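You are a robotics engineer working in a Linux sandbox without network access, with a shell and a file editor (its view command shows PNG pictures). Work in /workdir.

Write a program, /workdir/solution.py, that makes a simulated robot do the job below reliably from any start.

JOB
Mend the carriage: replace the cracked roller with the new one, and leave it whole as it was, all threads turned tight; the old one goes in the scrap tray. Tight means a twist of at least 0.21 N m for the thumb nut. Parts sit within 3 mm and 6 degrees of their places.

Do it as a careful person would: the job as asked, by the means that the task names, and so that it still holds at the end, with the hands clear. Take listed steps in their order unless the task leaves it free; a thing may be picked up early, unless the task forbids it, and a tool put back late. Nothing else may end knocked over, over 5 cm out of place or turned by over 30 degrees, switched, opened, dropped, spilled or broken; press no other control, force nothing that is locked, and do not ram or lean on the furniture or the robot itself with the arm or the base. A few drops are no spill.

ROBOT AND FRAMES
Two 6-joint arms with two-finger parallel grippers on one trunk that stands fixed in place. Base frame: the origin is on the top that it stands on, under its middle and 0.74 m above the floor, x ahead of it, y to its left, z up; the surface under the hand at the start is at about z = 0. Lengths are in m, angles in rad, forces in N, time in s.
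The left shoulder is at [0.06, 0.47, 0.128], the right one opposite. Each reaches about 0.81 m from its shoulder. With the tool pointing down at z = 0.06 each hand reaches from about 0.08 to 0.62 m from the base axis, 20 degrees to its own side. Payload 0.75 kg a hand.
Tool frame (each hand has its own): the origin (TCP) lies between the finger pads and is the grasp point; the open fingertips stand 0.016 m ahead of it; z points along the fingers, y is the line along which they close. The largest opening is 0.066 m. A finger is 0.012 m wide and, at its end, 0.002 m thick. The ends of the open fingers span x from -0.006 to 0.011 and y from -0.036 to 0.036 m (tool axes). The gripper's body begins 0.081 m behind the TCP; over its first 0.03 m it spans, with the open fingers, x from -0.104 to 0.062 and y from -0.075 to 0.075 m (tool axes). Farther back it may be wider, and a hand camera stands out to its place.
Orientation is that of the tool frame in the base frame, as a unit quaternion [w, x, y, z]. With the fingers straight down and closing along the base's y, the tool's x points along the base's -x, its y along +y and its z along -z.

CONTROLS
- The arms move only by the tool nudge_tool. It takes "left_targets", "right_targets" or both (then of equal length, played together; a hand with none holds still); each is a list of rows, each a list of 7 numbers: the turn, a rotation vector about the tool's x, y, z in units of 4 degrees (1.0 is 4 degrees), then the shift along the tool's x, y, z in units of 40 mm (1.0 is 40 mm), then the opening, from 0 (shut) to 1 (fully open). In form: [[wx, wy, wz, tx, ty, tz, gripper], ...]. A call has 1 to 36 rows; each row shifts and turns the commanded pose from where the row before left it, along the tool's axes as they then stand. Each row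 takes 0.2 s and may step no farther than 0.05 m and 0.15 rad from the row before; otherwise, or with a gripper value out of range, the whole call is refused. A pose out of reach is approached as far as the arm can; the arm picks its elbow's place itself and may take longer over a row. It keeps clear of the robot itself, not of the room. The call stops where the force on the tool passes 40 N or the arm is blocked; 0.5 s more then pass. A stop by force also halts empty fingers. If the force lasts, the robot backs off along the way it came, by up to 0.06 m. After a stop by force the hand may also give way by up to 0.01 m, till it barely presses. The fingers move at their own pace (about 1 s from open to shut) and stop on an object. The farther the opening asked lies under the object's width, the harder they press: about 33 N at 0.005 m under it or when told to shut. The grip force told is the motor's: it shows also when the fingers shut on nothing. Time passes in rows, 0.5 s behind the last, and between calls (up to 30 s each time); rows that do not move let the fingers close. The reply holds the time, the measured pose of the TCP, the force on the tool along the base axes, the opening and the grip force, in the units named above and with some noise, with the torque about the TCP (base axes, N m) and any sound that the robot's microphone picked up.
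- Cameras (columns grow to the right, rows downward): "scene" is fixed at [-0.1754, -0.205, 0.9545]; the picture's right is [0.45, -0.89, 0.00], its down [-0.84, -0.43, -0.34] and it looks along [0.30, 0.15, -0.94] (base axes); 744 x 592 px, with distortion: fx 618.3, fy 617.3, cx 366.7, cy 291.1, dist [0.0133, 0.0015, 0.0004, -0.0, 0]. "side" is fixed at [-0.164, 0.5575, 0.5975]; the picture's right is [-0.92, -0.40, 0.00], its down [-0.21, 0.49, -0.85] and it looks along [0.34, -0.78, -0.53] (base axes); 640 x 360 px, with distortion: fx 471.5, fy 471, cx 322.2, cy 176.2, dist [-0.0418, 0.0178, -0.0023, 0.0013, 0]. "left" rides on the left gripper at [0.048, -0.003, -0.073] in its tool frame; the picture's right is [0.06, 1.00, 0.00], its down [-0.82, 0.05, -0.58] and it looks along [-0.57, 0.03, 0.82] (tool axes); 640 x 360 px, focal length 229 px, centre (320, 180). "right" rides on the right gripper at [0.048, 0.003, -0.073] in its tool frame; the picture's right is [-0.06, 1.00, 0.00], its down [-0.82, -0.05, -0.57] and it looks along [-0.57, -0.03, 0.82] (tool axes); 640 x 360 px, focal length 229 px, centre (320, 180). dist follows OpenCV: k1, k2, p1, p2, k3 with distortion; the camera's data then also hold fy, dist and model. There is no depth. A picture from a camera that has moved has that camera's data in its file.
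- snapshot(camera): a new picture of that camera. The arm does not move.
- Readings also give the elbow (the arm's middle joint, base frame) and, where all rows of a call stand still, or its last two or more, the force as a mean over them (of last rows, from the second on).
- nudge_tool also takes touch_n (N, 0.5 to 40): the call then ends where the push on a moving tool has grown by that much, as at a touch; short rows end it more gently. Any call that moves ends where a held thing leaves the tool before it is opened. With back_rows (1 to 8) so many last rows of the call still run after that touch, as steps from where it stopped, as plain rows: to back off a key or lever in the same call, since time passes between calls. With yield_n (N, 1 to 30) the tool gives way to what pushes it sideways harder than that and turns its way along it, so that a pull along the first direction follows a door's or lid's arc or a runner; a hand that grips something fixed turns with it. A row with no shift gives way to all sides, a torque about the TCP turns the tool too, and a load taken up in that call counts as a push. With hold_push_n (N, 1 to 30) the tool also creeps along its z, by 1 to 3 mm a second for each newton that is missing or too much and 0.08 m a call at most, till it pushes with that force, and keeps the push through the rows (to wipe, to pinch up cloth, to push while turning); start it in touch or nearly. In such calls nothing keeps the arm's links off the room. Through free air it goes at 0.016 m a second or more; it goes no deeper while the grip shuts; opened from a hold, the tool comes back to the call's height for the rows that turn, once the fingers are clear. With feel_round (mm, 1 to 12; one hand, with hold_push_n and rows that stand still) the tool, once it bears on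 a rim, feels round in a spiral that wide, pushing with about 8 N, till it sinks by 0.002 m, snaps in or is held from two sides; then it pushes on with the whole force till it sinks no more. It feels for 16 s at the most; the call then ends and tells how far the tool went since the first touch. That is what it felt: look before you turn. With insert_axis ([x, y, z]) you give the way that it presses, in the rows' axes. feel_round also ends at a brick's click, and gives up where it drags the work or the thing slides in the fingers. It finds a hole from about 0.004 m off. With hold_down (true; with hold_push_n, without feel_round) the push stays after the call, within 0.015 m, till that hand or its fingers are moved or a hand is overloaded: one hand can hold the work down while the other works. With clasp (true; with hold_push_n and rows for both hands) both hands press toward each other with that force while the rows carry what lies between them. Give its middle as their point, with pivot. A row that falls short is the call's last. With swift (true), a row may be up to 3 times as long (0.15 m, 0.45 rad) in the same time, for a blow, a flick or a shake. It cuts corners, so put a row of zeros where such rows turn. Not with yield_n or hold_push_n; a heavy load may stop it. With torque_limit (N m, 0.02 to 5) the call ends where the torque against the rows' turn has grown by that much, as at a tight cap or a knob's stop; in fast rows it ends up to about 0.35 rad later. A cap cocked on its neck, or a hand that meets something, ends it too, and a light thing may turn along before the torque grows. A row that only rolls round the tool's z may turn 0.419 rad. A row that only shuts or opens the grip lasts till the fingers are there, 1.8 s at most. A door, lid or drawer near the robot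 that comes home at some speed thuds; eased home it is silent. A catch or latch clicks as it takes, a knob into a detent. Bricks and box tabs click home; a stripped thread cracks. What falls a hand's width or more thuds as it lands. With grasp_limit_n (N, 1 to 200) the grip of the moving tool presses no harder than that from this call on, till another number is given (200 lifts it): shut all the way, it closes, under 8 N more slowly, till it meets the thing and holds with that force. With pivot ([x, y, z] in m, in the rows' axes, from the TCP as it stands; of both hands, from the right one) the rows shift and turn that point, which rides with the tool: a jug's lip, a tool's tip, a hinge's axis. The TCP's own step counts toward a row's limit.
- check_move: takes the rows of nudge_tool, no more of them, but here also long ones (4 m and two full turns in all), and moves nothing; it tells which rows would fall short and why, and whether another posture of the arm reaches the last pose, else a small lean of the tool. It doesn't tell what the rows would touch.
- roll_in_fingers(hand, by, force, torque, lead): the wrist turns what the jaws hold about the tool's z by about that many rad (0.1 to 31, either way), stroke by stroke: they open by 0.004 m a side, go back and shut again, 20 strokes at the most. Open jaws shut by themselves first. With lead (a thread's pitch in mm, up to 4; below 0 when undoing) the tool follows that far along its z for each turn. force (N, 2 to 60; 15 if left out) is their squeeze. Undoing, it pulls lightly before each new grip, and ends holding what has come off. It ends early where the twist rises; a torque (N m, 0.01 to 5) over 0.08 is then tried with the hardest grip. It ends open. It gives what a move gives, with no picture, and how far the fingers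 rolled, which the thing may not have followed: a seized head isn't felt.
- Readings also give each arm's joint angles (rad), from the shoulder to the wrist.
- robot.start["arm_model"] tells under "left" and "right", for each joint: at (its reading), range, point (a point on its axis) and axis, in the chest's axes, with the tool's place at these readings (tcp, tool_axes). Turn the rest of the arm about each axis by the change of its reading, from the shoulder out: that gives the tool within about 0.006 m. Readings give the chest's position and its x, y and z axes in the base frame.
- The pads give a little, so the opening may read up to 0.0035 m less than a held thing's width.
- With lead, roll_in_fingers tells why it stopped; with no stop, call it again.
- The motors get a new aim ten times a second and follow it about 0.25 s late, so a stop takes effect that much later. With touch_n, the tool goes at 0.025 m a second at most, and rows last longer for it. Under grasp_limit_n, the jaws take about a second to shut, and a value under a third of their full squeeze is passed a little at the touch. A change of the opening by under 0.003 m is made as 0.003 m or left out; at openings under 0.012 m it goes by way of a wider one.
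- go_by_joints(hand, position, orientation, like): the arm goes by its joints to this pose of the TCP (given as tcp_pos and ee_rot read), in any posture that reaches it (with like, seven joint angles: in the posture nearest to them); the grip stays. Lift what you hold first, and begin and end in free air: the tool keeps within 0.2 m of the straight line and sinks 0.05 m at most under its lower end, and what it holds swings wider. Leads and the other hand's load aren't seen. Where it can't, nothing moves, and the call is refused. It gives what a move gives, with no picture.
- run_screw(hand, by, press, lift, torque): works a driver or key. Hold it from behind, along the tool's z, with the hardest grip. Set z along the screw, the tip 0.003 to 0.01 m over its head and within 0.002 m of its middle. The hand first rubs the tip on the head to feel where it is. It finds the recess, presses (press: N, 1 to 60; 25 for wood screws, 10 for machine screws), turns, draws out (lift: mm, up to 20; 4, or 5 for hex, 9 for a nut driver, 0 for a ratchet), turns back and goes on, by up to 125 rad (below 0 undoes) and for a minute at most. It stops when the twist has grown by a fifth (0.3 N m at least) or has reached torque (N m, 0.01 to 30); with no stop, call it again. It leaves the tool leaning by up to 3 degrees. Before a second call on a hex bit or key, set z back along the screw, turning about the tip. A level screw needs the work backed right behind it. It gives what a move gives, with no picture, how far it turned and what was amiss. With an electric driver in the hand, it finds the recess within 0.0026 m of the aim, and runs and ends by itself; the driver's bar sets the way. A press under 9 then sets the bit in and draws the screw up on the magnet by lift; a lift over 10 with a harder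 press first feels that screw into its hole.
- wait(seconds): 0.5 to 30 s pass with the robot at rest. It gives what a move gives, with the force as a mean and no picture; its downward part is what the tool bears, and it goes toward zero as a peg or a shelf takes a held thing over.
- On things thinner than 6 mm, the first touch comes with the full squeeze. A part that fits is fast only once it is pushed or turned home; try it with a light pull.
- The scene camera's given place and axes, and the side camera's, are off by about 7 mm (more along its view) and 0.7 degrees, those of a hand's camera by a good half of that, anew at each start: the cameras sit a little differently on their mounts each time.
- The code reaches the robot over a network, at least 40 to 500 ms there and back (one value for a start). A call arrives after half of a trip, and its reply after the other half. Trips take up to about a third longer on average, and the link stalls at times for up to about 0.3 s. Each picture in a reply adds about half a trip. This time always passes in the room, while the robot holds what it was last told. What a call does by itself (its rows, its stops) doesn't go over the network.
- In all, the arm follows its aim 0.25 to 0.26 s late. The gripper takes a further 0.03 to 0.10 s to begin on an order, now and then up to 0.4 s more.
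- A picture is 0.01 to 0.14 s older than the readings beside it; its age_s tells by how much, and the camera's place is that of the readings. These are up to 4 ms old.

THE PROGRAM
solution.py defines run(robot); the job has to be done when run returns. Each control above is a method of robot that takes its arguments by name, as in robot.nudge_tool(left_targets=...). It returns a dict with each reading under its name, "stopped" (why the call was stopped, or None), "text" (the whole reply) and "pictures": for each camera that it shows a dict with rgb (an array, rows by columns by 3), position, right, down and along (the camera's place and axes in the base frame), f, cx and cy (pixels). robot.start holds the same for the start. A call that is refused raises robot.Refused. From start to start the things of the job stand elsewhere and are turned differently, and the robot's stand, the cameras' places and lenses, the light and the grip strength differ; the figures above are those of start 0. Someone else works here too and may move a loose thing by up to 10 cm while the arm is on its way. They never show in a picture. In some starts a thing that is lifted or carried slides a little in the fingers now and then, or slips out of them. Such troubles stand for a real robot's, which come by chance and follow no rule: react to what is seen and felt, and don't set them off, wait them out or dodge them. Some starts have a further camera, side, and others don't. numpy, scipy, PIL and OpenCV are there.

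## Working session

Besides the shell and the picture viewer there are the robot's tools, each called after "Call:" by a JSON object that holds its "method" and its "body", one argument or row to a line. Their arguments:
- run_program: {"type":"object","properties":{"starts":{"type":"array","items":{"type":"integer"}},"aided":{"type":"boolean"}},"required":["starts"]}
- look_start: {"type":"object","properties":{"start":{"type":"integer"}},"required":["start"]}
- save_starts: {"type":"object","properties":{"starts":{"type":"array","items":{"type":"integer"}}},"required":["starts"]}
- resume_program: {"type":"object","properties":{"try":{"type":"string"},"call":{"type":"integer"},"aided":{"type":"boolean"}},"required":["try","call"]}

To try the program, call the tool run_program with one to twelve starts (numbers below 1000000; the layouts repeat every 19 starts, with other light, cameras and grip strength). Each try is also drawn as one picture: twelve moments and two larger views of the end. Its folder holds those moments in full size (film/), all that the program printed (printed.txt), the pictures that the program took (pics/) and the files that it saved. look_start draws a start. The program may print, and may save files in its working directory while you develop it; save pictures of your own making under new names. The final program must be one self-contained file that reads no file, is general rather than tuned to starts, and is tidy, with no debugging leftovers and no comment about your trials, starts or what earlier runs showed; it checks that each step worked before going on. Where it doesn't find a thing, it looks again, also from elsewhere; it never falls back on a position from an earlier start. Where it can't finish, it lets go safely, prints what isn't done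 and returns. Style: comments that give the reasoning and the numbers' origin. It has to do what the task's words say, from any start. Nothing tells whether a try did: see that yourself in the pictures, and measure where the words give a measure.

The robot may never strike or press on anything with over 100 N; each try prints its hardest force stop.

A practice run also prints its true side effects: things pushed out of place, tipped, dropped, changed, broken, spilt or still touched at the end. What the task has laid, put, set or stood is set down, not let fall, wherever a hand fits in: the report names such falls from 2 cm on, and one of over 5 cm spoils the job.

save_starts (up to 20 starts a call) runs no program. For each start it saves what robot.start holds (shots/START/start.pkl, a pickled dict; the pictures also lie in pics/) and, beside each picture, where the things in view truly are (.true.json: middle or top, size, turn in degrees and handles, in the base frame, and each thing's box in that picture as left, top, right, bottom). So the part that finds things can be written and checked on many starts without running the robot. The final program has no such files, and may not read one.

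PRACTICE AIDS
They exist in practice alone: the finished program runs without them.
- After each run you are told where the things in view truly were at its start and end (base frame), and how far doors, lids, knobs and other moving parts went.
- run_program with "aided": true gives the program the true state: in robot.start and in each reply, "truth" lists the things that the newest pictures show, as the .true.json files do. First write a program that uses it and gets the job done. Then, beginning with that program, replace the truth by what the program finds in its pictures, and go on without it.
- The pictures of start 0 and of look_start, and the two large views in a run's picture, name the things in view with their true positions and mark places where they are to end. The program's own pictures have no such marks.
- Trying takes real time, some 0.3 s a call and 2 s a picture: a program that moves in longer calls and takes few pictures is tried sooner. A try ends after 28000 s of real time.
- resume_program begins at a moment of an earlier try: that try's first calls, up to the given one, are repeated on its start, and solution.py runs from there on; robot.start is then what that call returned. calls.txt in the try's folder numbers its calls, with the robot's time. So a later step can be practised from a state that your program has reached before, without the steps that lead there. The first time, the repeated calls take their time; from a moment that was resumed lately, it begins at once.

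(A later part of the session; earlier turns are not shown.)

View /workdir/view/a.png

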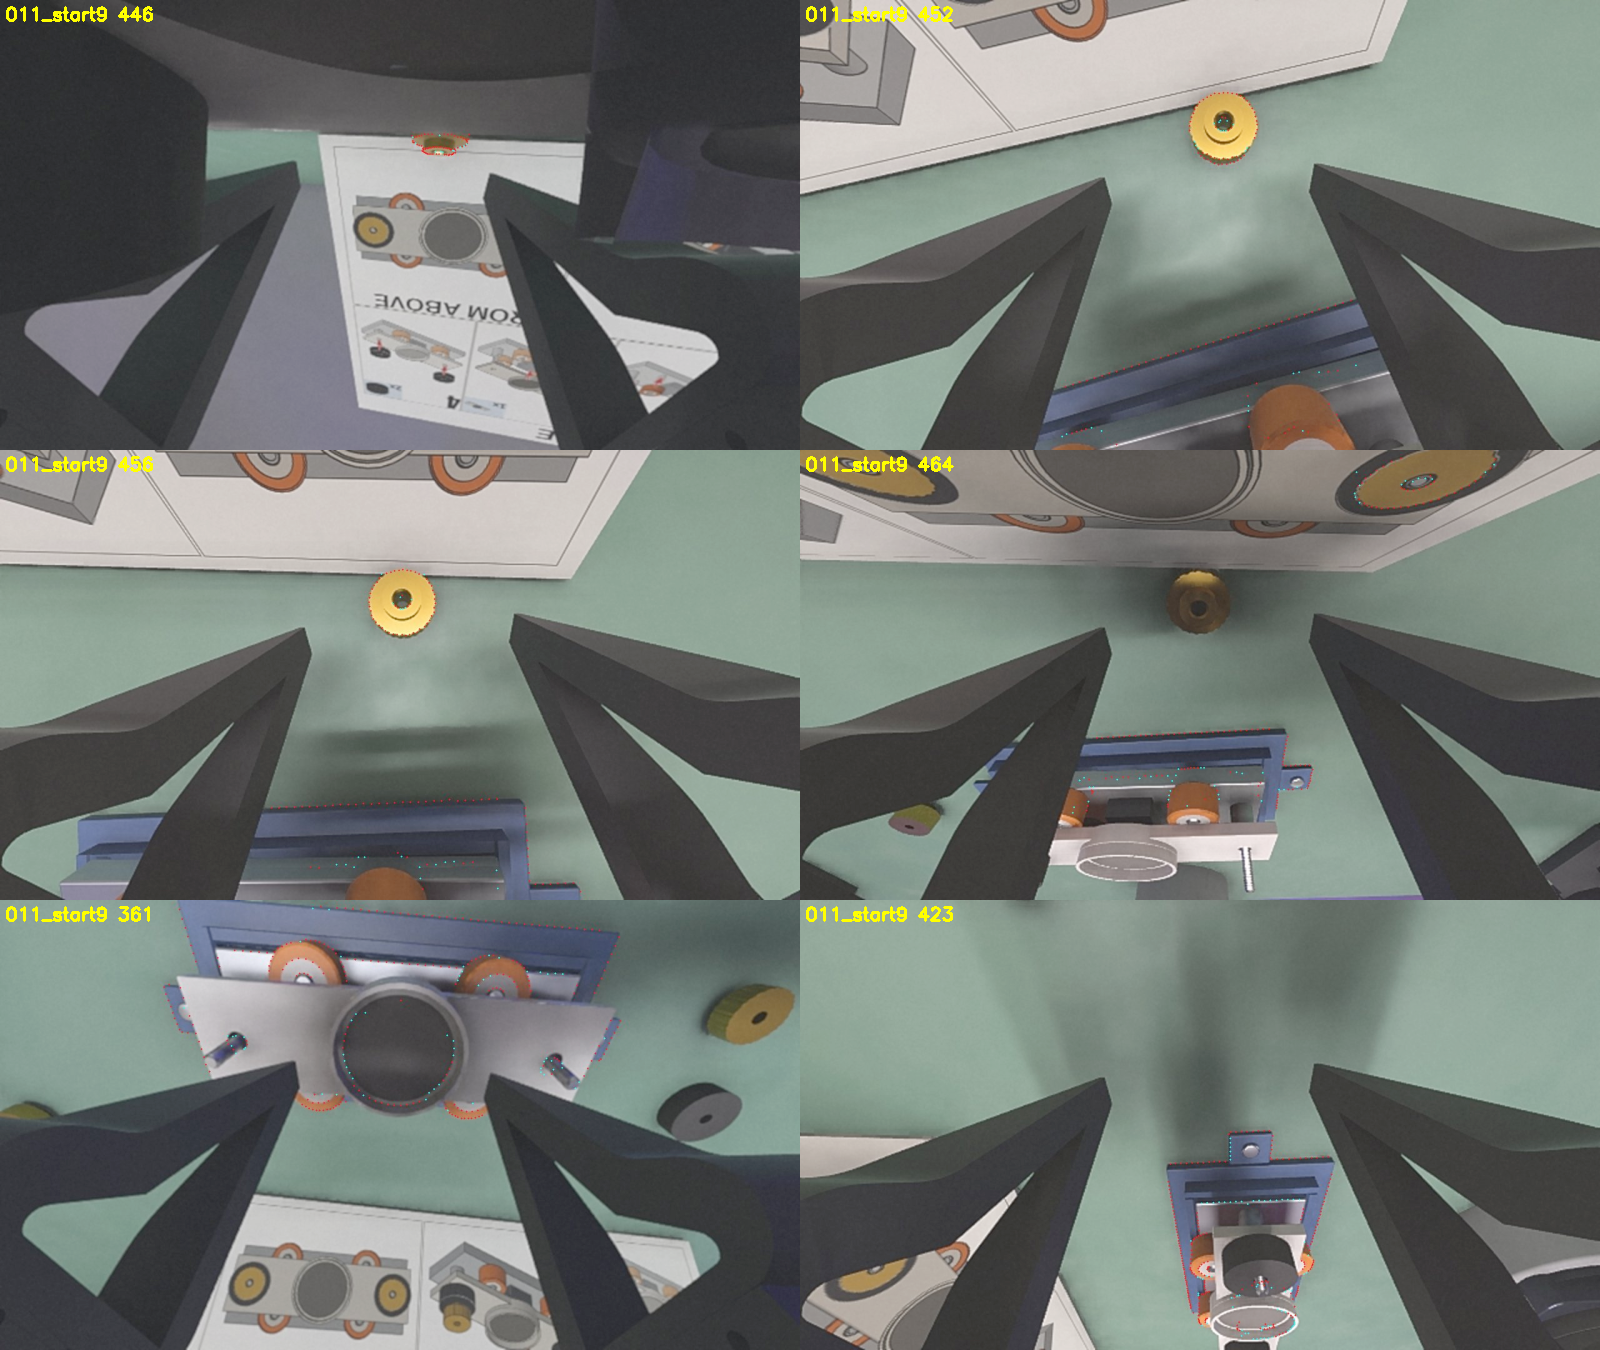

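```bash
cd /workdir; ls; wc -l src/*.py dev/*.py; cat src/05_head.py src/10_geometry.py src/20_picture.py
```

```text
__pycache__
dev
mont.py
pics
runs
shots
solution.py
src
src_old1
start0
view
    11 src/05_head.py
    86 src/10_geometry.py
   103 src/20_picture.py
   346 src/30_shapes.py
    47 src/35_plan.py
   268 src/40_arm.py
   328 src/50_bench.py
   315 src/60_hands.py
   302 src/70_job.py
     9 src/80_run.py
    26 dev/ba1.py
    56 dev/cases.py
    17 dev/collect.py
   152 dev/devtools.py
     6 dev/ed.py
    40 dev/exp1.py
    34 dev/exp2.py
    19 dev/exp3.py
    55 dev/fake.py
     0 dev/fake_extra.py
    86 dev/fing1.py
    16 dev/fric1.py
    12 dev/fric2.py
    15 dev/fric3.py
    21 dev/hand1.py
    13 dev/init0.py
   102 dev/jig1.py
    35 dev/kin1.py
    16 dev/mont.py
    22 dev/plan1.py
    10 dev/plan2.py
    12 dev/rep.py
    41 dev/shape1.py
    36 dev/shape2.py
    16 dev/t1.py
    16 dev/t2.py
    18 dev/tight.py
     8 dev/v.py
    15 dev/vis0.py
    60 dev/vis1.py
  2790 total
"""Mends the carriage: changes its cracked roller and puts it together again.

The thumb nuts, the buffers and the deck come off and are parked on the top. The cracked roller
goes into the scrap tray and the new one onto its pin. Then deck, buffers and nuts go back, and
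the nuts are turned tight.

The arms' readings are off by millimetres and degrees, far more than a stud forgives. So all work
is done in the frame of the jig that holds the carriage: each picture of a hand camera is fitted
to the jig's edges, which gives the hand's true pose, and to the edges of the part in question.
"""

import cv2
import numpy as np
from scipy.linalg import block_diag
from scipy.ndimage import gaussian_filter1d, uniform_filter1d
from scipy.spatial.transform import Rotation

MM = 0.001
DEG = np.pi / 180


# ---------------------------------------------------------------- rigid poses (4 x 4 matrices)

def pose(rotation=np.eye(3), position=(0, 0, 0)):
    matrix = np.eye(4)
    matrix[:3, :3] = rotation
    matrix[:3, 3] = position
    return matrix


def inverse(matrix):
    return pose(matrix[:3, :3].T, -matrix[:3, :3].T @ matrix[:3, 3])


def apply(matrix, points):
    return np.asarray(points) @ matrix[:3, :3].T + matrix[:3, 3]


def twist(vector):
    """The pose for a rotation vector followed by a shift."""
    return pose(Rotation.from_rotvec(vector[:3]).as_matrix(), vector[3:6])


def untwist(matrix):
    return np.r_[Rotation.from_matrix(matrix[:3, :3]).as_rotvec(), matrix[:3, 3]]


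def upright(x=0.0, y=0.0, z=0.0, yaw=0.0):
    return twist([0, 0, yaw, x, y, z])


def raised(matrix, height):
    return upright(z=height) @ matrix


def backed(tool, distance):
    return tool @ upright(z=-distance)


def pointing_down(x, y, z, yaw):
    """A tool pose with the fingers straight down; at yaw 0 they close along y."""
    return upright(x, y, z, yaw) @ np.diag([-1.0, 1, -1, 1])


def yaw_of(matrix):
    """The turn about the vertical, of an upright part or of a tool that points down."""
    return np.arctan2(-matrix[0, 1], matrix[1, 1])


def tilt_of(matrix):
    """The angle of a part's axis from straight up."""
    return np.arccos(np.clip(matrix[2, 2], -1, 1))


def lean_of(tool):
    """A tool's turn from straight down about the line along which its fingers close."""
    return np.arctan2(tool[2, 0], -tool[2, 2])


def wrapped(angle, period=2 * np.pi):
    return (angle + period / 2) % period - period / 2


def nearest_rotation(matrix):
    left, _, right = np.linalg.svd(matrix)
    return left @ right


def derivative(function, at, step=1e-5):
    value = function(at)
    return np.column_stack([(function(at + step * unit) - value) / step for unit in np.eye(len(at))])


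def grid(*axes):
    return np.stack(np.meshgrid(*axes, indexing="ij"), -1).reshape(-1, len(axes))


# ---------------------------------------------------------------- pictures

class Picture:
    """One picture, with its colours taken relative to the green top.

    Logarithms of colour ratios don't change with shade, and subtracting the top's own ratios
    removes the camera's colour cast. `red` is log(R/G), `blue` is log(B/G), `light` is log(G).
    """

    def __init__(self, data):
        self.rgb = np.asarray(data["rgb"], np.float32)
        self.focal = np.array([data["f"], data.get("fy", data["f"])])
        self.centre = np.array([data["cx"], data["cy"]]) - 0.5
        self.distortion = data.get("dist")
        axes = np.column_stack([data["right"], data["down"], data["along"]])
        self.given_pose = pose(nearest_rotation(axes), data["position"])

        self.logs = logs = np.log(cv2.GaussianBlur(self.rgb, (0, 0), 0.8) + 5)
        red, blue, light = logs[..., 0] - logs[..., 1], logs[..., 2] - logs[..., 1], logs[..., 1]
        greenish = (red < -0.05) & (red + blue < -0.15) & (light > np.percentile(light, 90) - 0.9)
        if not greenish.any():
            greenish = light > 0
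        self.red, self.blue, self.light = (c - np.median(c[greenish]) for c in (red, blue, light))
        self.hidden = np.zeros_like(self.light)  # where the fingers are in the way
        self.camera = None                       # the camera's true pose in the jig's frame
        self._maps = {}

    def shows(self, stuff):
        """A map from 0 to 1 of how much each pixel looks like that stuff."""
        if stuff not in self._maps:
            self._maps[stuff] = COLOURS[stuff](self).astype(np.float32)
        return self._maps[stuff]

    def side(self, stuff):
        """A map that is high on that stuff and low on the top and the jig, which lie round it."""
        return (1.6 * self.shows(stuff) - 0.9 * (self.shows("top") + self.shows("jig"))) * (1 - self.hidden)

    def pixels(self, points):
        """Where points, given in the camera's frame, show."""
        xy = points[..., :2] / np.maximum(points[..., 2:], 1e-3)
        if self.distortion is not None:
            k1, k2, p1, p2, k3 = self.distortion
            x, y = xy[..., :1], xy[..., 1:]
            r2 = np.minimum(x * x + y * y, 1.0)
            xy = xy * (1 + r2 * (k1 + r2 * (k2 + r2 * k3))) + np.concatenate(
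                [2 * p1 * x * y + p2 * (r2 + 2 * x * x), 2 * p2 * x * y + p1 * (r2 + 2 * y * y)], -1)
        return xy * self.focal + self.centre

    def covers(self, pixels, margin=4):
        size = np.array(self.rgb.shape[1::-1])
        return ((pixels > margin) & (pixels < size - 1 - margin)).all(-1)


def ramp(values, low, high):
    return np.clip((values - low) / (high - low), 0, 1)


# Measured (red, blue) relative to the top: jig (0.12, 0.31), brass (0.43, -0.6), roller
# (0.67, -0.3), cracked roller (0.37, 0.0), bare metal and paper (0.23, 0.11), rubber and the
# fingers (0.2, 0.2) at a third of the top's brightness, tray (0.9, 0.15). Glare draws each of
# them toward the paper's, so brass and orange are told apart by their direction from there.
COLOURS = {
    "top": lambda p: np.exp(-(p.red ** 2 + p.blue ** 2) / (2 * 0.09 ** 2)),
    "jig": lambda p: ramp(p.blue, 0.12, 0.24) * ramp(p.blue - p.red, 0.02, 0.12),
    "brass": lambda p: ramp(-p.blue, 0.0, 0.15) * ramp(p.red, 0.05, 0.15) * ramp(p.blue + 1.7 * p.red, 0.5, 0.4),
    "orange": lambda p: (ramp(p.red, 0.38, 0.5) * ramp(p.blue + 0.2 * p.red, 0.14, 0.06)
                         * ramp(p.blue + 2 * p.red, 0.57, 0.7)),
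    "brown": lambda p: ramp(p.red, 0.24, 0.32) * ramp(p.red, 0.55, 0.45) * ramp(abs(p.blue), 0.2, 0.12),
    "tray": lambda p: ramp(p.red, 0.45, 0.6) * ramp(p.blue, -0.05, 0.05),
    "pale": lambda p: (np.exp(-((p.red - 0.23) ** 2 + (p.blue - 0.12) ** 2) / (2 * 0.1 ** 2))
                       * ramp(p.light, -0.9, -0.5)),
    "dark": lambda p: ramp(p.light, -0.45, -0.8) * (1 - p.shows("top")),
}


def sample(image, pixels):
    flat = pixels.astype(np.float32).reshape(len(pixels), -1, 2)
    values = cv2.remap(image, flat[..., 0], flat[..., 1], cv2.INTER_LINEAR,
                       borderMode=cv2.BORDER_REPLICATE)
    return values.reshape(pixels.shape[:-1] + image.shape[2:])


def find_edges(picture, pixels, normals, reach, side=None):
    """Looks along each normal for an edge; returns its offset in pixels and whether there is one.

    `side` is a map that is +1 behind the edge and -1 before it. It picks the edge, though only
    within 3 pixels, as strong colours bleed; the steepest change next to that gives its place.
    """
    steps = np.arange(-reach - 4, reach + 4.01, 0.5)
    probes = pixels[:, None] + normals[:, None] * steps[:, None]
    slope = np.linalg.norm(gaussian_filter1d(sample(picture.rgb, probes), 1.6, axis=1, order=1), axis=2)
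    weight = (abs(steps) <= reach) * 1.0
    if side is not None:
        smooth = uniform_filter1d(sample(side, probes), 5, axis=1)
        drop = np.pad(smooth[:, :-10] - smooth[:, 10:], ((0, 0), (5, 5))) * weight
        away = steps - steps[drop.argmax(1)][:, None]
        weight = np.maximum(1 - (away / 3.6) ** 2, 0) * (drop.max(1) > 0.7)[:, None]
    peaks = (slope >= np.roll(slope, 1, 1)) & (slope >= np.roll(slope, -1, 1)) & (slope > 1.2)
    strength = (slope * weight * peaks)[:, 1:-1]
    best = strength.argmax(1) + 1
    before, peak, after = (slope[np.arange(len(best)), best + k] for k in (-1, 0, 1))
    offset = steps[best] + 0.25 * (before - after) / np.minimum(before - 2 * peak + after, -1e-6)
    return offset, strength.max(1) > 0
```

```bash
cd /workdir; cat src/30_shapes.py src/35_plan.py
```

```text
# ---------------------------------------------------------------- shapes and their edges
# An edge is an array of rows (x, y, z, dx, dy, dz): points with the direction in which the edge
# runs there, anticlockwise round its shape as the camera sees it.

def segment(start, end, count, span=(0.05, 0.95)):
    start, end = np.asarray(start, float), np.asarray(end, float)
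    direction = (end - start) / np.linalg.norm(end - start)
    return np.c_[start + (end - start) * np.linspace(*span, count)[:, None], np.tile(direction, (count, 1))]


def circle(radius, z, count=48):
    turn = np.arange(count) * 2 * np.pi / count
    cos, sin = np.cos(turn), np.sin(turn)
    return np.c_[radius * cos, radius * sin, np.full(count, z), -sin, cos, 0 * turn]


def prism_outline(corners, foot, top, eye, spacing=4 * MM):
    """The outline of a low prism: the foot of the sides that face the eye, the top of the rest."""
    sides = []
    for start, end in zip(np.asarray(corners, float), np.roll(corners, -1, axis=0)):
        run = end - start
        z = foot if (eye[:2] - start) @ (run[1], -run[0]) > 0 else top
        sides.append(segment((*start, z), (*end, z), int(np.linalg.norm(run) / spacing) + 2))
    return np.vstack(sides)


def rectangle(half_x, half_y):
    return [(-half_x, -half_y), (half_x, -half_y), (half_x, half_y), (-half_x, half_y)]


def moved(matrix, edge):
    return np.c_[apply(matrix, edge[:, :3]), edge[:, 3:] @ matrix[:3, :3].T]


class Solid:
    """A cylinder (size = radius) or a box (size = two half widths) on its frame's z axis."""

    def __init__(self, size, foot, top):
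        self.size, self.foot, self.top = size, foot, top

    def beside(self, points):
        """How far points lie outside its footprint; below zero within."""
        if np.isscalar(self.size):
            return np.hypot(points[..., 0], points[..., 1]) - self.size
        past = abs(points[..., :2]) - self.size
        return np.linalg.norm(np.maximum(past, 0), axis=-1) + np.minimum(past.max(-1), 0)

    def rim(self, z):
        if np.isscalar(self.size):
            return circle(self.size, z, 16)[:, :3]
        corners = np.c_[rectangle(*self.size), np.full(4, z)]
        return np.vstack([corners, prism_outline(corners[:, :2], z, z, np.zeros(3), 15 * MM)[:, :3]])

    def outline(self, eye):
        """A cylinder's outline, and the near arc of the face that shows."""
        rims = circle(self.size, self.foot), circle(self.size, self.top)
        facing = (rims[0][:, :2] @ eye[:2] / self.size - self.size) / np.linalg.norm(eye)
        shown = eye[2] < self.foot, eye[2] > self.top
        outline = [rim[(facing > 0) != face] for rim, face in zip(rims, shown)]
        count = int((self.top - self.foot) * facing.max() / (2.5 * MM))
        outline += [segment(rims[0][k, :3], rims[1][k, :3], count, (0.2, 0.8))
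                    for k in np.flatnonzero((facing > 0) != np.roll(facing > 0, 1))]
        outline = np.vstack(outline)
        outward, to_eye = outline[:, :3] - (0, 0, (self.foot + self.top) / 2), eye - outline[:, :3]
        outline[:, 3:] *= np.sign((np.cross(outward, outline[:, 3:]) * to_eye).sum(1))[:, None]
        return outline, np.vstack([rim[(facing > 0.15) & face] for rim, face in zip(rims, shown)])

    def hides(self, points, eye, margin):
        ray = eye - points
        ray = np.where(abs(ray) < 1e-9, 1e-9, ray)
        ends = [np.array([self.foot - points[:, 2], self.top - points[:, 2]]) / ray[:, 2]]
        if np.isscalar(self.size):
            a, b = (ray[:, :2] ** 2).sum(1), (points[:, :2] * ray[:, :2]).sum(1)
            c = (points[:, :2] ** 2).sum(1) - (self.size + margin) ** 2
            root = np.sqrt(np.maximum(b * b - a * c, 0))
            ends.append(np.array([-b - root, -b + root]) / a)
        else:
            for axis, half in enumerate(np.add(self.size, margin)):
                ends.append(np.array([-half - points[:, axis], half - points[:, axis]]) / ray[:, axis])
        ends = np.sort(ends, axis=1)
        return np.maximum(ends[:, 0].max(0), 0.005) < np.minimum(ends[:, 1].min(0), 1)


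class Shape:
    """Solids of one colour, with the frame in the middle of their foot.

    Seen from above, the colour fills at least `share` of a band as wide as `band` inside the
    outline. `round` says that a turn about its z axis makes no difference.
    """

    def __init__(self, solids, colour=None, share=0.6, band=0.0):
        self.solids, self.colour, self.share, self.band = solids, colour, share, band
        self.round = all(np.isscalar(solid.size) for solid in solids)
        self.height = max(solid.top for solid in solids)
        self.extent = max(np.linalg.norm(solid.size) for solid in solids)
        self.middle = np.array([0, 0, self.height / 2])
        self.corners = np.vstack([solid.rim(z) for solid in solids for z in (solid.foot, solid.top)])
        self.footprint = np.vstack([solid.rim(0) for solid in solids])

    def beside(self, points):
        return np.min([solid.beside(points) for solid in self.solids], axis=0)

    def bands(self, points):
        """Which points lie just within its outline, and which just around it.

        Seen aslant, a thing reaches past its outline by up to half its height.
        """
        outside = self.beside(points)
        past = outside - self.height / 2
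        return (outside < 0) & (outside > -self.band), (past > 2 * MM) & (past < 8 * MM)

    def clearance(self, points):
        return np.min([np.maximum(solid.beside(points), np.maximum(points[..., 2] - solid.top, solid.foot - points[..., 2]))
                       for solid in self.solids], axis=0)

    def hides(self, points, eye, margin):
        return np.any([solid.hides(points, eye, margin) for solid in self.solids], axis=0)

    def lowest(self, place):
        return apply(place, self.corners)[:, 2].min()

    def upside_down(self, place):
        return place @ twist([np.pi, 0, 0, 0, 0, self.height])


class Ring(Shape):
    """A roller, buffer or nut.

    Its side shows between the heights `rims`. `circles` are the radii of further sharp edges on
    its faces. Only the nut has a `boss`, on which it stands, and so a right way up.
    """

    def __init__(self, radius, height, rims, circles, colour, band, boss=None, chamfered=False):
        super().__init__([Solid(radius, rims[0] if boss else 0, height)] + [Solid(boss, 0, rims[0])] * bool(boss),
                         colour, band=band)
        self.radius, self.side, self.circles = radius, Solid(radius, *rims), circles
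        self.boss, self.chamfered = self.solids[1] if boss else None, chamfered

    def edges(self, eye):
        """Its outline against what lies behind it, and the edges within that."""
        outline, near_arc = self.side.outline(eye)
        inner = [near_arc[:0 if self.chamfered else None]]
        if abs(eye[2] - self.middle[2]) > 0.3 * np.linalg.norm(eye):
            inner += [circle(radius, self.height * (eye[2] > 0), 12 + int(radius / MM)) for radius in self.circles]
        if self.boss:
            outline = outline[~self.boss.hides(outline[:, :3], eye, 0)]
            boss = np.vstack(self.boss.outline(eye))
            inner.append(boss[(boss[:, 2] < self.boss.top) & ~self.side.hides(boss[:, :3], eye, 0)])
        return outline, np.vstack(inner)

    def attitudes(self):
        """Rotations that point its axis every way, about 18 degrees apart (a spiral on the sphere)."""
        index = np.arange(120 if self.boss else 64)
        return Rotation.from_euler("ZY", np.c_[index * 2.4, np.arccos(1 - index / 60)]).as_matrix()


class Deck(Shape):
    """The plate with the cup in its middle and a hole for each stud."""

    radius, plate, half, boss = 29 * MM, 7.25 * MM, (23.9 * MM, 86.9 * MM), None

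    def __init__(self):
        super().__init__([Solid(self.half, 0, self.plate), Solid(self.radius, 0, 16 * MM)], "pale", band=15 * MM)

    def edges(self, eye):
        """The far sides, the holes and the cup's floor.

        A near side mirrors its surroundings, so that either of its two edges may be the one that shows.
        """
        outline = prism_outline(rectangle(*self.half), 0, self.plate, eye)
        outline = outline[outline[:, 2] > 0]
        holes = [moved(upright(y=y), circle(3.9 * MM, self.plate, 16)) for y in (-STUD_Y, STUD_Y)]
        return (outline[~self.solids[1].hides(outline[:, :3], eye, 2 * MM)],
                np.vstack([circle(23.9 * MM, 10.9 * MM), *holes]))

    def attitudes(self):
        """Every turn, and as far aslant as it can lean on the carriage."""
        return Rotation.from_euler("ZXY", grid(np.arange(-90, 90, 6), np.arange(-24, 25, 12), [-20, 0, 20]),
                                   degrees=True).as_matrix()


class Tray(Shape):
    floor, wall = 4 * MM, 2 * MM

    def __init__(self):
        super().__init__([Solid((50 * MM, 65 * MM), 0, 26 * MM)], "tray", 0.8, 20 * MM)

    def clearance(self, points):
        return np.maximum(abs(self.beside(points) + self.wall) - self.wall, points[..., 2] - self.height)


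class Leaflet(Shape):
    """The leaflet stands like a tent. Its frame lies in the middle of its front foot."""

    half_width, ridge_x, ridge_z = 0.21, 0.097, 0.265

    def __init__(self):
        super().__init__([Solid((MM, self.half_width), 0, 0)], "pale", 0.7, 20 * MM)

    def beside(self, points):
        """It covers all that lies behind it, too."""
        return Solid((1, self.half_width), 0, 0).beside(points[..., :2] - (1, 0))

    def bands(self, points):
        return [band & (points[..., 0] < self.band) for band in super().bands(points)]

    def clearance(self, points):
        slope = np.arctan2(self.ridge_z, self.ridge_x)
        off_face = abs(points[..., 0] - self.ridge_x) * np.sin(slope) + (points[..., 2] - self.ridge_z) * np.cos(slope)
        return np.max([off_face, abs(points[..., 1]) - self.half_width, points[..., 2] - self.ridge_z], axis=0)


# Sizes and places in the jig's frame (origin on the top under the carriage's middle, y along
# the carriage), measured by fitting these very edges to many close pictures at once.
NUT = Ring(13.8 * MM, 16 * MM, (4.1 * MM, 15.5 * MM), [3.3 * MM], "brass", 10 * MM, boss=8 * MM)
BUFFER = Ring(18.9 * MM, 14 * MM, (-0.6 * MM, 13.6 * MM), [], "dark", 14 * MM)  # its hole is black on black
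ROLLER, OLD_ROLLER = (Ring(15 * MM, 16 * MM, (0.3 * MM, 15.2 * MM), [4.3 * MM, 9.7 * MM], colour, 5 * MM, chamfered=True)
                      for colour in ("orange", "brown"))
DECK, TRAY, LEAFLET = Deck(), Tray(), Leaflet()
CUP_FLOOR = Ring(23.9 * MM, 0, (0, 0), [], "dark", 0)
MAST = Shape([Solid(47 * MM, 0, 45 * MM), Solid(36 * MM, 0, 85 * MM), Solid(18 * MM, 0, 1.0)], "dark")
ARM_FOOT = Shape([Solid(112 * MM, 0, 15 * MM), Solid(60 * MM, 0, 150 * MM)], "dark")
JIG_HALF, JIG_TOP, TAB_HALF, TAB_END = (50.2 * MM, 100.2 * MM), 5.5 * MM, 12.2 * MM, 122.2 * MM
JIG = Shape([Solid(JIG_HALF, 0, JIG_TOP), Solid((TAB_HALF, TAB_END), 0, JIG_TOP)], "jig", band=12 * MM)
CHASSIS_HALF, CHASSIS_BEVEL = (32.4 * MM, 82.7 * MM), 17.2 * MM
POCKET = Solid((40 * MM, 90 * MM), 7 * MM, 16 * MM)
STUD_Y, STUD_TOP, PIN_TOP = 70 * MM, 64 * MM, 35 * MM
PINS = [(x * MM, y * MM) for x in (-24, 24) for y in (-40, 40)]
ROLLER_SEAT, DECK_SEAT, BUFFER_SEAT, NUT_SEAT = 18 * MM, 36 * MM, 43 * MM, 57 * MM
CHASSIS = Shape([Solid(POCKET.size, 0, ROLLER_SEAT)])
AIRSPACE = Shape([Solid(POCKET.size, 0, STUD_TOP)])  # a hand on its way keeps out of this
STUD = Shape([Solid(3 * MM, 0, STUD_TOP), Solid(7 * MM, 0, DECK_SEAT)])
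PIN = Shape([Solid(4 * MM, 0, PIN_TOP)])


def jig_outline(eye):
    (x, y), t, end = JIG_HALF, TAB_HALF, TAB_END
    half = [(x, -y), (x, y), (t, y), (t, end), (-t, end), (-t, y)]
    outline = prism_outline(half + [(-a, -b) for a, b in half], 0, JIG_TOP, eye)
    outline[(abs(outline[:, 1]) > y + 1e-4) & (outline[:, 2] > 0), 2] = 3.6 * MM  # the tabs are thinner
    return outline[~POCKET.hides(outline[:, :3], eye, 0)]


# Corners of one finger in the tool's frame, with y counted from its pad: its shoulder, the two
# corners of its tip, its heel, and the rim of its window. Measured like the parts.
FINGER = {name: np.array(corner) * MM for name, corner in {
    "shoulder": (16.46, 21.12, -27.65), "tip": (7.95, 0.58, 16.53), "far tip": (-2.02, 0.18, 15.49),
    "heel": (-25.1, 6.59, -47.93), "w1": (6.74, 6.1, -32.02), "w2": (9.13, 7.03, -43.62),
    "w3": (23.04, 7.99, -58.29), "w4": (23.14, 7.66, -56.43), "w5": (13.96, 8.04, -56.37)}.items()}
FINGER_EDGES = [("shoulder", "tip", 24, (0.04, 0.96)), ("tip", "far tip", 6, (0.15, 0.85)),
                ("far tip", "heel", 24, (0.04, 0.96)), ("w1", "w2", 8, (0.15, 0.85)),
                ("w2", "w3", 8, (0.1, 0.6)), ("w4", "w5", 8, (0.35, 0.85))]
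TIP_AHEAD, WIDE_OPEN = 16 * MM, 66 * MM


def hand_points(opening):
    """Points on the outside of the fingers, their carriers, the gripper's body and the wrist."""
    finger = np.vstack([segment(FINGER[a], FINGER[b], 5, (0, 1))[:, :3]
                        for a, b in (("tip", "shoulder"), ("far tip", "heel"))]
                       + [np.array([(20, 42, -30), (-20, 42, -30)]) * MM]) + (0, opening / 2, 0)
    body = prism_outline(np.add(rectangle(83 * MM, 75 * MM), (-21 * MM, 0)), -81 * MM, -81 * MM, np.zeros(3), 0.015)
    wrist = [circle(45 * MM, z, 12)[:, :3] for z in (-0.14, -0.2)]
    return np.vstack([finger, finger * (1, -1, 1), body[:, :3], *wrist])


def finger_edges(opening):
    one = np.vstack([segment(FINGER[a], FINGER[b], count, span) for a, b, count, span in FINGER_EDGES])
    one[:, 1] += opening / 2
    return np.vstack([one, one * (1, -1, 1, -1, 1, -1)])


def finger_shadow(picture, tool_to_camera, opening):
    """The part of a hand camera's picture that the fingers may cover."""
    corners = np.array([FINGER["heel"], FINGER["far tip"], FINGER["tip"], FINGER["tip"] + (0, 2 * MM, 0),
                        FINGER["shoulder"], (0.018, 0.08, -0.027), (-0.03, 0.08, -0.06), (-0.03, 0.006, -0.06)])
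    mask = np.zeros(picture.rgb.shape[:2], np.uint8)
    for sign in (1, -1):
        points = (corners + (0, opening / 2, 0)) * (1, sign, 1)
        cv2.fillPoly(mask, [np.round(picture.pixels(apply(tool_to_camera, points))).astype(np.int32)], 1)
    return cv2.dilate(mask, np.ones((7, 7), np.uint8)).astype(np.float32)


# ---------------------------------------------------------------- fitting edges to a picture

def project_edge(picture, to_camera, edge):
    """The pixels of an edge's points, and the normals there that point out of the shape."""
    pixels = picture.pixels(apply(to_camera, edge[:, :3]))
    along = picture.pixels(apply(to_camera, edge[:, :3] + 1e-4 * edge[:, 3:])) - pixels
    along /= np.linalg.norm(along, axis=-1, keepdims=True) + 1e-12
    return pixels, np.c_[-along[:, 1], along[:, 0]]


class Fit:
    """Finds the unknowns `state` that lay a model's edges on those of a picture.

    frames(state) gives the poses of the model's bodies in the camera's frame; edges(state, reach)
    gives the edges in view as (body's index, edge, side map or None). `spread` is the covariance
    of the unknowns beforehand. Edges are sought within ever smaller reaches, and those that lie
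    far off count little, so a partly hidden or shiny outline does no harm.
    """

    EDGE_NOISE = 0.7  # pixels; the scatter is 0.25, but neighbouring points err alike

    def __init__(self, picture, frames, edges, spread, reaches, start=None):
        prior = np.linalg.inv(spread)
        self.state = np.zeros(len(spread)) if start is None else np.array(start, float)
        self.spread = spread
        for reach in reaches:
            self.count, self.share = 0, 0.0
            matches, expected, poses = [np.zeros((0, 8))], 0, frames(self.state)
            for body, edge, side in edges(self.state, reach):
                pixels, normals = project_edge(picture, poses[body], edge)
                shown = picture.covers(pixels)
                if shown.any():
                    edge, pixels, normals = edge[shown], pixels[shown], normals[shown]
                    offset, found = find_edges(picture, pixels, normals, reach, side)
                    matches.append(np.c_[np.full(len(edge), body), edge[:, :3],
                                         pixels + normals * offset[:, None], normals][found])
                    expected += len(edge)
            bodies, points, self.seen, normals = np.split(np.vstack(matches), [1, 4, 6], axis=1)
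            if len(points) < 6:
                return

            def misfit(state):
                own = np.array(frames(state))[bodies[:, 0].astype(int)]
                local = np.einsum("nij,nj->ni", own[:, :3, :3], points) + own[:, :3, 3]
                return ((picture.pixels(local) - self.seen) * normals).sum(1)

            slope = derivative(misfit, self.state)
            for scale in np.geomspace(reach / 2, reach / 5, 5):
                error = misfit(self.state)
                weighted = slope.T / (1 + (error / scale) ** 2) / self.EDGE_NOISE ** 2
                self.spread = np.linalg.inv(weighted @ slope + prior)
                self.state = self.state - self.spread @ (weighted @ error + prior @ self.state)
            self.close = abs(misfit(self.state)) < 0.8
            self.count, self.share = self.close.sum(), self.close.sum() / expected


def best_start(picture, to_camera, edge, side, candidates, width):
    """Of many states, the one whose edge has most of `side` within and least of it without."""
    pixels, normals = project_edge(picture, to_camera(candidates[len(candidates) // 2]), edge)
    pixels = np.array([picture.pixels(apply(to_camera(state), edge[:, :3])) for state in candidates])
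    drop = sample(side, pixels - width * normals) - sample(side, pixels + width * normals)
    return candidates[(drop * picture.covers(pixels)).sum(1).argmax()]


# ---------------------------------------------------------------- finding things from afar

class Plan:
    """A picture redrawn as seen from straight above: a square of a level plane round `centre`."""

    def __init__(self, picture, centre, half, z, cell=2 * MM):
        steps = np.arange(-half, half + cell / 2, cell)
        self.picture, self.cell = picture, cell
        self.points = grid(centre[0] + steps, centre[1] + steps, [z]).reshape(len(steps), -1, 3)
        local = apply(inverse(picture.camera), self.points)
        self.pixels = picture.pixels(local)
        # Far off the axis the distortion's formula folds back into the picture.
        ahead = np.linalg.norm(local[..., :2], axis=-1) < 1.7 * local[..., 2]
        self.seen = ahead & picture.covers(self.pixels) & (sample(picture.hidden, self.pixels) < 0.1)

    def leave_out(self, shape, place, margin):
        """Counts as unseen what lies behind that shape."""
        points, eye = (apply(inverse(place), at) for at in (self.points.reshape(-1, 3), self.picture.camera[:3, 3]))
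        self.seen &= ~shape.hides(points, eye, margin).reshape(self.seen.shape)

    def shows(self, stuff):
        return sample(self.picture.shows(stuff), self.pixels) * self.seen

    def mean(self, values, mask):
        """The mean under a mask round each cell; it fades where over 40 % of the mask is unseen."""
        kernel = (mask / mask.sum()).astype(np.float32)
        total, seen = (cv2.filter2D(image.astype(np.float32), -1, kernel, borderType=cv2.BORDER_CONSTANT)
                       for image in (values, self.seen))
        return total / np.maximum(seen, 0.6)

    def find(self, shape, allowed=True, yaws=None, on_top=True):
        """The best place for a shape, with a score from 0 to 1: its colour within, the top around."""
        colour, top = self.shows(shape.colour), self.shows("top")
        count = int((shape.extent + 25 * MM) / self.cell)
        steps = np.arange(-count, count + 1) * self.cell
        offsets = grid(steps, steps, [0]).reshape(len(steps), -1, 3)
        if yaws is None:
            yaws = [0] if shape.round else np.arange(-90, 90, 4) * DEG
        best, place = 0.0, None
        for yaw in yaws:
            within, around = shape.bands(apply(upright(yaw=-yaw), offsets))
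            contrast = self.mean(colour, within) - self.mean(colour, around)
            setting = self.mean(top, around) if on_top else 0.7 + 0.3 * self.mean(top, around)
            score = np.maximum(contrast, 0) * setting * (1 - self.mean(top, within)) * allowed
            if score.max() > best:
                best, place = score.max(), upright(*self.points.reshape(-1, 3)[score.argmax(), :2], 0, yaw)
        return place, best / shape.share
```

```bash
cd /workdir; cat src/40_arm.py
```

```text
# ---------------------------------------------------------------- one arm

# The hand cameras' stated places in the tool's frame.
STATED_MOUNT = {"left": twist([*np.radians([-28.06, -26.49, 83.65]), 0.0476, -0.0029, -0.0735]),
                "right": twist([*np.radians([-26.86, -28.56, 90.25]), 0.0476, 0.0029, -0.0735])}
JOINTS = [0, 1, 3, 4, 5, 6]  # the third of the seven readings is no joint on this arm
WAIST, SHOULDER, ELBOW, FOREARM, WRIST, ROLL = range(6)
# A joint rests until its command is this far from it (rad; measured by reversing small steps).
FRICTION = np.array([4.5, 11, 7.5, 2.5, 3, 4.5]) * 1e-3
# What the joint offsets don't explain of the true pose: 0.15 degrees and 0.5 mm, as measured.
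LOCAL_SPREAD = np.diag(np.r_[[0.15 * DEG] * 3, [0.5 * MM] * 3] ** 2)


class Arm:
    """Moves one hand to true poses in the jig's frame.

    The readings are off by up to 6 degrees, mostly through a fixed offset in each joint. The
    state holds these six offsets, the jig's place in the base frame (x, y, z, yaw) and a small
    local remainder (six numbers). Every picture of the jig improves it, as in a Kalman filter.
    """

    def __init__(self, robot, side):
        self.robot, self.side, self.sign = robot, side, 1 if side == "left" else -1
        model, chest = robot.start["arm_model"][side], np.array(robot.start["chest position"])
        self.model_angles = np.array(model["at"])[JOINTS]
        self.limits = np.array(model["range"])[JOINTS]
        self.points = np.array(model["point"])[JOINTS] + chest
        self.axes = np.array(model["axis"])[JOINTS]
        self.axes /= np.linalg.norm(self.axes, axis=1, keepdims=True)
        self.model_tool = pose(nearest_rotation(np.transpose(model["tool_axes"])), model["tcp"] + chest)
        self.mount = STATED_MOUNT[side]
        self.state = np.zeros(16)
        self.spread = np.diag(np.r_[np.array([2, 0.6, 1, 3, 3, 2]) * DEG, 18 * MM, 18 * MM, 3 * MM, 1.5 * DEG,
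                                    np.zeros(6)] ** 2)
        self.spread[10:, 10:] = LOCAL_SPREAD
        self.grip, self.load = WIDE_OPEN, None
        self.angles = self.model_angles
        self.take_reply(robot.start, lost_aim=True)

    # ---- kinematics

    def links(self, angles):
        """How the base and each of the six links have moved from the model's posture."""
        turns = Rotation.from_rotvec(self.axes * (angles - self.model_angles)[:, None]).as_matrix()
        links = [np.eye(4)]
        for turn, point in zip(turns, self.points):
            links.append(links[-1] @ pose(turn, point - turn @ point))
        return np.array(links)

    def forward(self, angles):
        return self.links(angles)[-1] @ self.model_tool

    def backward(self, target, angles):
        """Newton's method for the joint angles near those given; None where the pose is out of reach."""
        for _ in range(20):
            links = self.links(angles)
            tool = links[-1] @ self.model_tool
            error = untwist(pose(target[:3, :3] @ tool[:3, :3].T, (target - tool)[:3, 3]))
            if abs(error).max() < 1e-6:
                return angles
            axes, points = (np.einsum("nij,nj->ni", links[:-1, :3, :3], at) for at in (self.axes, self.points))
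            slope = np.c_[axes, np.cross(axes, tool[:3, 3] - points - links[:-1, :3, 3])].T
            step = np.linalg.lstsq(slope, error, rcond=1e-3)[0]
            angles = angles + step * min(1, 0.5 / abs(step).max())
        return None

    def true_pose(self, angles, state=None):
        state = self.state if state is None else state
        return inverse(upright(*state[6:10])) @ self.forward(angles + state[:6]) @ twist(state[10:])

    def true_backward(self, target, angles):
        offsets = self.state[:6]
        angles = self.backward(upright(*self.state[6:10]) @ target @ inverse(twist(self.state[10:])), angles + offsets)
        return None if angles is None else angles - offsets

    def angles_for(self, target):
        """Joint angles with the elbow up that give a true pose, or None."""
        toward = apply(upright(*self.state[6:10]), target[:3, 3]) - self.points[WAIST]
        if np.hypot(*toward[:2]) > 0.7:
            return None
        waist = -self.sign * np.arctan2(toward[1], toward[0])
        roll = wrapped(waist + self.sign * (yaw_of(target) + self.state[9]))
        angles = self.true_backward(target, np.array([waist, 0.2, 1.6, 0, 1.35, roll]))
        # The margin leaves room for corrections and keeps the elbow and the wrist from being straight.
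        margin = np.array([0.2, 0.1, 0.3, 1.8, 0.1, 0.2])
        if angles is None or angles[WRIST] < 0.45 or (angles < self.limits[:, 0] + margin).any() \
                or (angles > self.limits[:, 1] - margin).any():
            return None
        return angles

    @property
    def tool(self):
        return self.true_pose(self.angles)

    @property
    def camera(self):
        return self.tool @ self.mount

    # ---- readings

    def take_reading(self, read_pose, guess):
        before = self.angles
        angles = self.backward(read_pose, guess)
        self.angles = guess if angles is None else angles
        # The local remainder belongs to one posture and fades as the joints turn.
        keep = np.exp(-np.linalg.norm(self.angles - before) / 0.4)
        self.state[10:] *= keep
        self.spread[10:] *= keep
        self.spread[:, 10:] *= keep
        self.spread[10:, 10:] += (1 - keep ** 2) * LOCAL_SPREAD
        return self.angles - before

    def take_reply(self, reply, lost_aim=False):
        """lost_aim: the call stopped or steered by itself, and the command is now about here."""
        w, x, y, z = reply[self.side + "_ee_rot"]
        read_pose = pose(Rotation.from_quat([x, y, z, w]).as_matrix(), reply[self.side + "_tcp_pos"])
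        change = self.take_reading(read_pose, np.array(reply[self.side + "_joint angles"])[JOINTS])
        self.opening = reply[self.side + "_opening"]
        self.force = np.array(reply[self.side + "_contact_force"])
        self.torque = np.array(reply[self.side + "_torque"])
        if lost_aim:
            self.aim, self.slack = self.angles.copy(), np.zeros(6)
        return change

    def feel_load(self):
        """The opening reads up to 3.5 mm under a held part's width; less, and the part is gone."""
        if self.load and self.opening < 2 * self.load.shape.radius - 6 * MM:
            part = self.release()
            part.lost = True
            raise Mishap(f"the {part.name} slipped out of the fingers")

    def release(self):
        part, self.load = self.load, None
        part.pose, part.holder = part.where(), None
        return part

    def snapshot(self):
        picture = Picture(self.robot.snapshot(camera=self.side)["pictures"][self.side])
        change = self.take_reading(picture.given_pose @ inverse(STATED_MOUNT[self.side]), self.angles)
        self.slack = np.clip(self.slack - change, -FRICTION, FRICTION)
        picture.hidden = finger_shadow(picture, inverse(self.mount), self.opening)
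        return picture

    def calibrate_mount(self, picture):
        """Finds where the camera truly sits from the outline of the open fingers."""
        def to_camera(state):
            return inverse(twist(state) @ STATED_MOUNT[self.side])

        # The fingers are the darkest third of the picture's lower half.
        side = 2 * ramp(picture.light - np.percentile(picture.light[200:], 30), 0.55, 0.2) - 1
        edge = finger_edges(WIDE_OPEN)
        shifts = grid([0], [0], [0], np.linspace(-12, 12, 13), np.linspace(-8, 8, 13), np.linspace(-12, 12, 13))
        start = best_start(picture, to_camera, edge, side, shifts * MM, 4)
        spread = np.diag(np.r_[[0.2 * DEG] * 3, [5 * MM] * 3] ** 2)
        fit = Fit(picture, lambda state: [to_camera(state)], lambda *_: [(0, edge, side)], spread, (12, 6, 3, 2), start)
        if fit.share > 0.45:
            self.mount = inverse(to_camera(fit.state))
            picture.hidden = finger_shadow(picture, inverse(self.mount), self.opening)
        return fit.share > 0.45

    # ---- moves

    def play(self, path, relax=False, **options):
        """Sends the joints along a path of angles, each with the lead that its friction needs.

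        A joint that keeps its lead creeps on by up to 4 mm when shaken; `relax` takes the leads off.
        """
        rows, aim, slack, angles = [], self.aim, self.slack, self.angles
        for goal in path:
            turning = abs(goal - angles) > 1e-3
            lead = np.where(turning, np.sign(goal - angles) * FRICTION, 0 if relax else slack)
            new_aim = aim + np.where(turning, goal - angles, 0) + lead - slack
            step = untwist(inverse(self.forward(aim)) @ self.forward(new_aim))
            rows.append([*step[:3] / (4 * DEG), *step[3:] / 0.04, self.grip / WIDE_OPEN])
            aim, slack, angles = new_aim, lead, np.where(turning, goal, angles)
        reply = self.robot.nudge_tool(**{self.side + "_targets": np.array(rows).tolist()}, **options)
        steered = bool(reply["stopped"]) or "hold_push_n" in options
        change = self.take_reply(reply, lost_aim=steered)
        if not steered:
            left_over = np.clip(self.slack + (aim - self.aim) - change, -FRICTION, FRICTION)
            self.slack = np.where((abs(change) > 3e-3) & (change * slack > 0), slack, left_over)
            self.aim = aim
        self.feel_load()
        return reply

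    def line(self, start, angles, target, step):
        """Poses along a straight line, at most `step` and 0.1 rad apart, without the start."""
        yaws = [yaw_of(tool) for tool in (start, target)]
        leans = [untwist(inverse(pointing_down(0, 0, 0, yaw)) @ tool)[:3] for yaw, tool in zip(yaws, (start, target))]
        turn, goal = wrapped(yaws[1] - yaws[0]), self.angles_for(target)
        if goal is not None:  # the last joint decides which way round, which may be the long way
            by_joints = self.sign * ((goal - angles)[ROLL] - (goal - angles)[WAIST])
            turn = by_joints + wrapped(turn - by_joints)
        shift, lean = target[:3, 3] - start[:3, 3], leans[1] - leans[0]
        count = int(max(np.linalg.norm(shift) / step, (abs(turn) + np.linalg.norm(lean)) / 0.1)) + 1
        return [pointing_down(*start[:3, 3] + shift * share, yaws[0] + turn * share)
                @ twist(np.r_[leans[0] + lean * share, 0, 0, 0]) for share in np.arange(1, count + 1) / count]

    def move(self, *targets, step=25 * MM, **options):
        """Straight lines through true poses; `step` is the length of a row (0.2 s)."""
        path, here = [self.angles], self.tool
        for target in targets:
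            for between in self.line(here, path[-1], target, step):
                path.append(self.true_backward(between, path[-1]))
                if path[-1] is None:
                    raise Trouble(f"the {self.side} arm cannot reach {np.round(target[:3, 3], 3)}")
            here = target
        # Short last rows let the joints creep up to the goal and not swing past it.
        path = path[1:-1] + [path[-2] + (path[-1] - path[-2]) * share for share in (0.6, 0.9, 1)]
        for first in range(0, len(path), 36):
            stopped = self.play(path[first:first + 36], **options)["stopped"]
            if stopped:
                raise Mishap(f"the {self.side} arm was stopped: {stopped}")

    def roll(self, turn, rate=0.4, **options):
        """Turns the last joint alone; above zero is anticlockwise as seen from above."""
        count = int(abs(turn) / rate) + 1
        rows = [[0, 0, -turn / count / (4 * DEG), 0, 0, 0, self.grip / WIDE_OPEN]] * count
        reply = self.robot.nudge_tool(**{self.side + "_targets": rows}, **options)
        self.aim[ROLL] += self.sign * turn
        self.slack[ROLL] += self.sign * turn
        change = self.take_reply(reply, lost_aim=bool(reply["stopped"]))
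        if not reply["stopped"]:
            self.slack = np.clip(self.slack - change, -FRICTION, FRICTION)
        return reply

    def settle(self, target, point=(0, 0, 0), within=1.0 * MM, height_within=1.2 * MM, yaw_within=2 * DEG):
        """Brings a point that rides with the tool to where the target pose has it.

        The big joints stick and then jump by a millimetre or two, so the last bit is done with
        the wrist's joints, which have a short lever, and the shoulder, which mostly lifts.
        """
        def error(angles):
            tool = self.true_pose(angles)
            turn = untwist(pose(target[:3, :3] @ tool[:3, :3].T))[:3]
            return np.r_[turn, apply(target, point) - apply(tool, point)]

        for patience in np.linspace(1, 1.7, 8):
            off = error(self.angles) / patience
            level, high, turned = np.hypot(*off[3:5]), abs(off[5]) > height_within, abs(off[2]) > yaw_within
            off *= patience
            if level > 3 * MM or np.hypot(*off[:2]) > 1.2 * DEG:
                joints, wanted = list(range(6)), list(range(6))
            elif level > within or high or turned:
                joints = [FOREARM, WRIST] + [SHOULDER] * int(high) + [ROLL] * int(turned)
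                wanted = [3, 4] + [5] * int(high) + [2] * int(turned)
            else:
                return True
            goal = self.angles.copy()
            goal[joints] -= np.linalg.solve(derivative(error, goal)[np.ix_(wanted, joints)], off[wanted])
            count = int(max(np.linalg.norm(off[3:]) / (10 * MM), np.linalg.norm(off[:3]) / 0.05)) + 1
            if self.play(np.linspace(self.angles, goal, count + 1)[[*range(1, count + 1), -1]])["stopped"]:
                raise Mishap(f"the {self.side} hand met something")
        return False

    def set_grip(self, opening, **options):
        self.grip = opening
        return self.play([self.angles] * 2, relax=True, **options)


class Trouble(Exception):
    """A step that could not be done."""


class Mishap(Trouble):
    """A part got away or a move was stopped; the step can be begun anew."""
```

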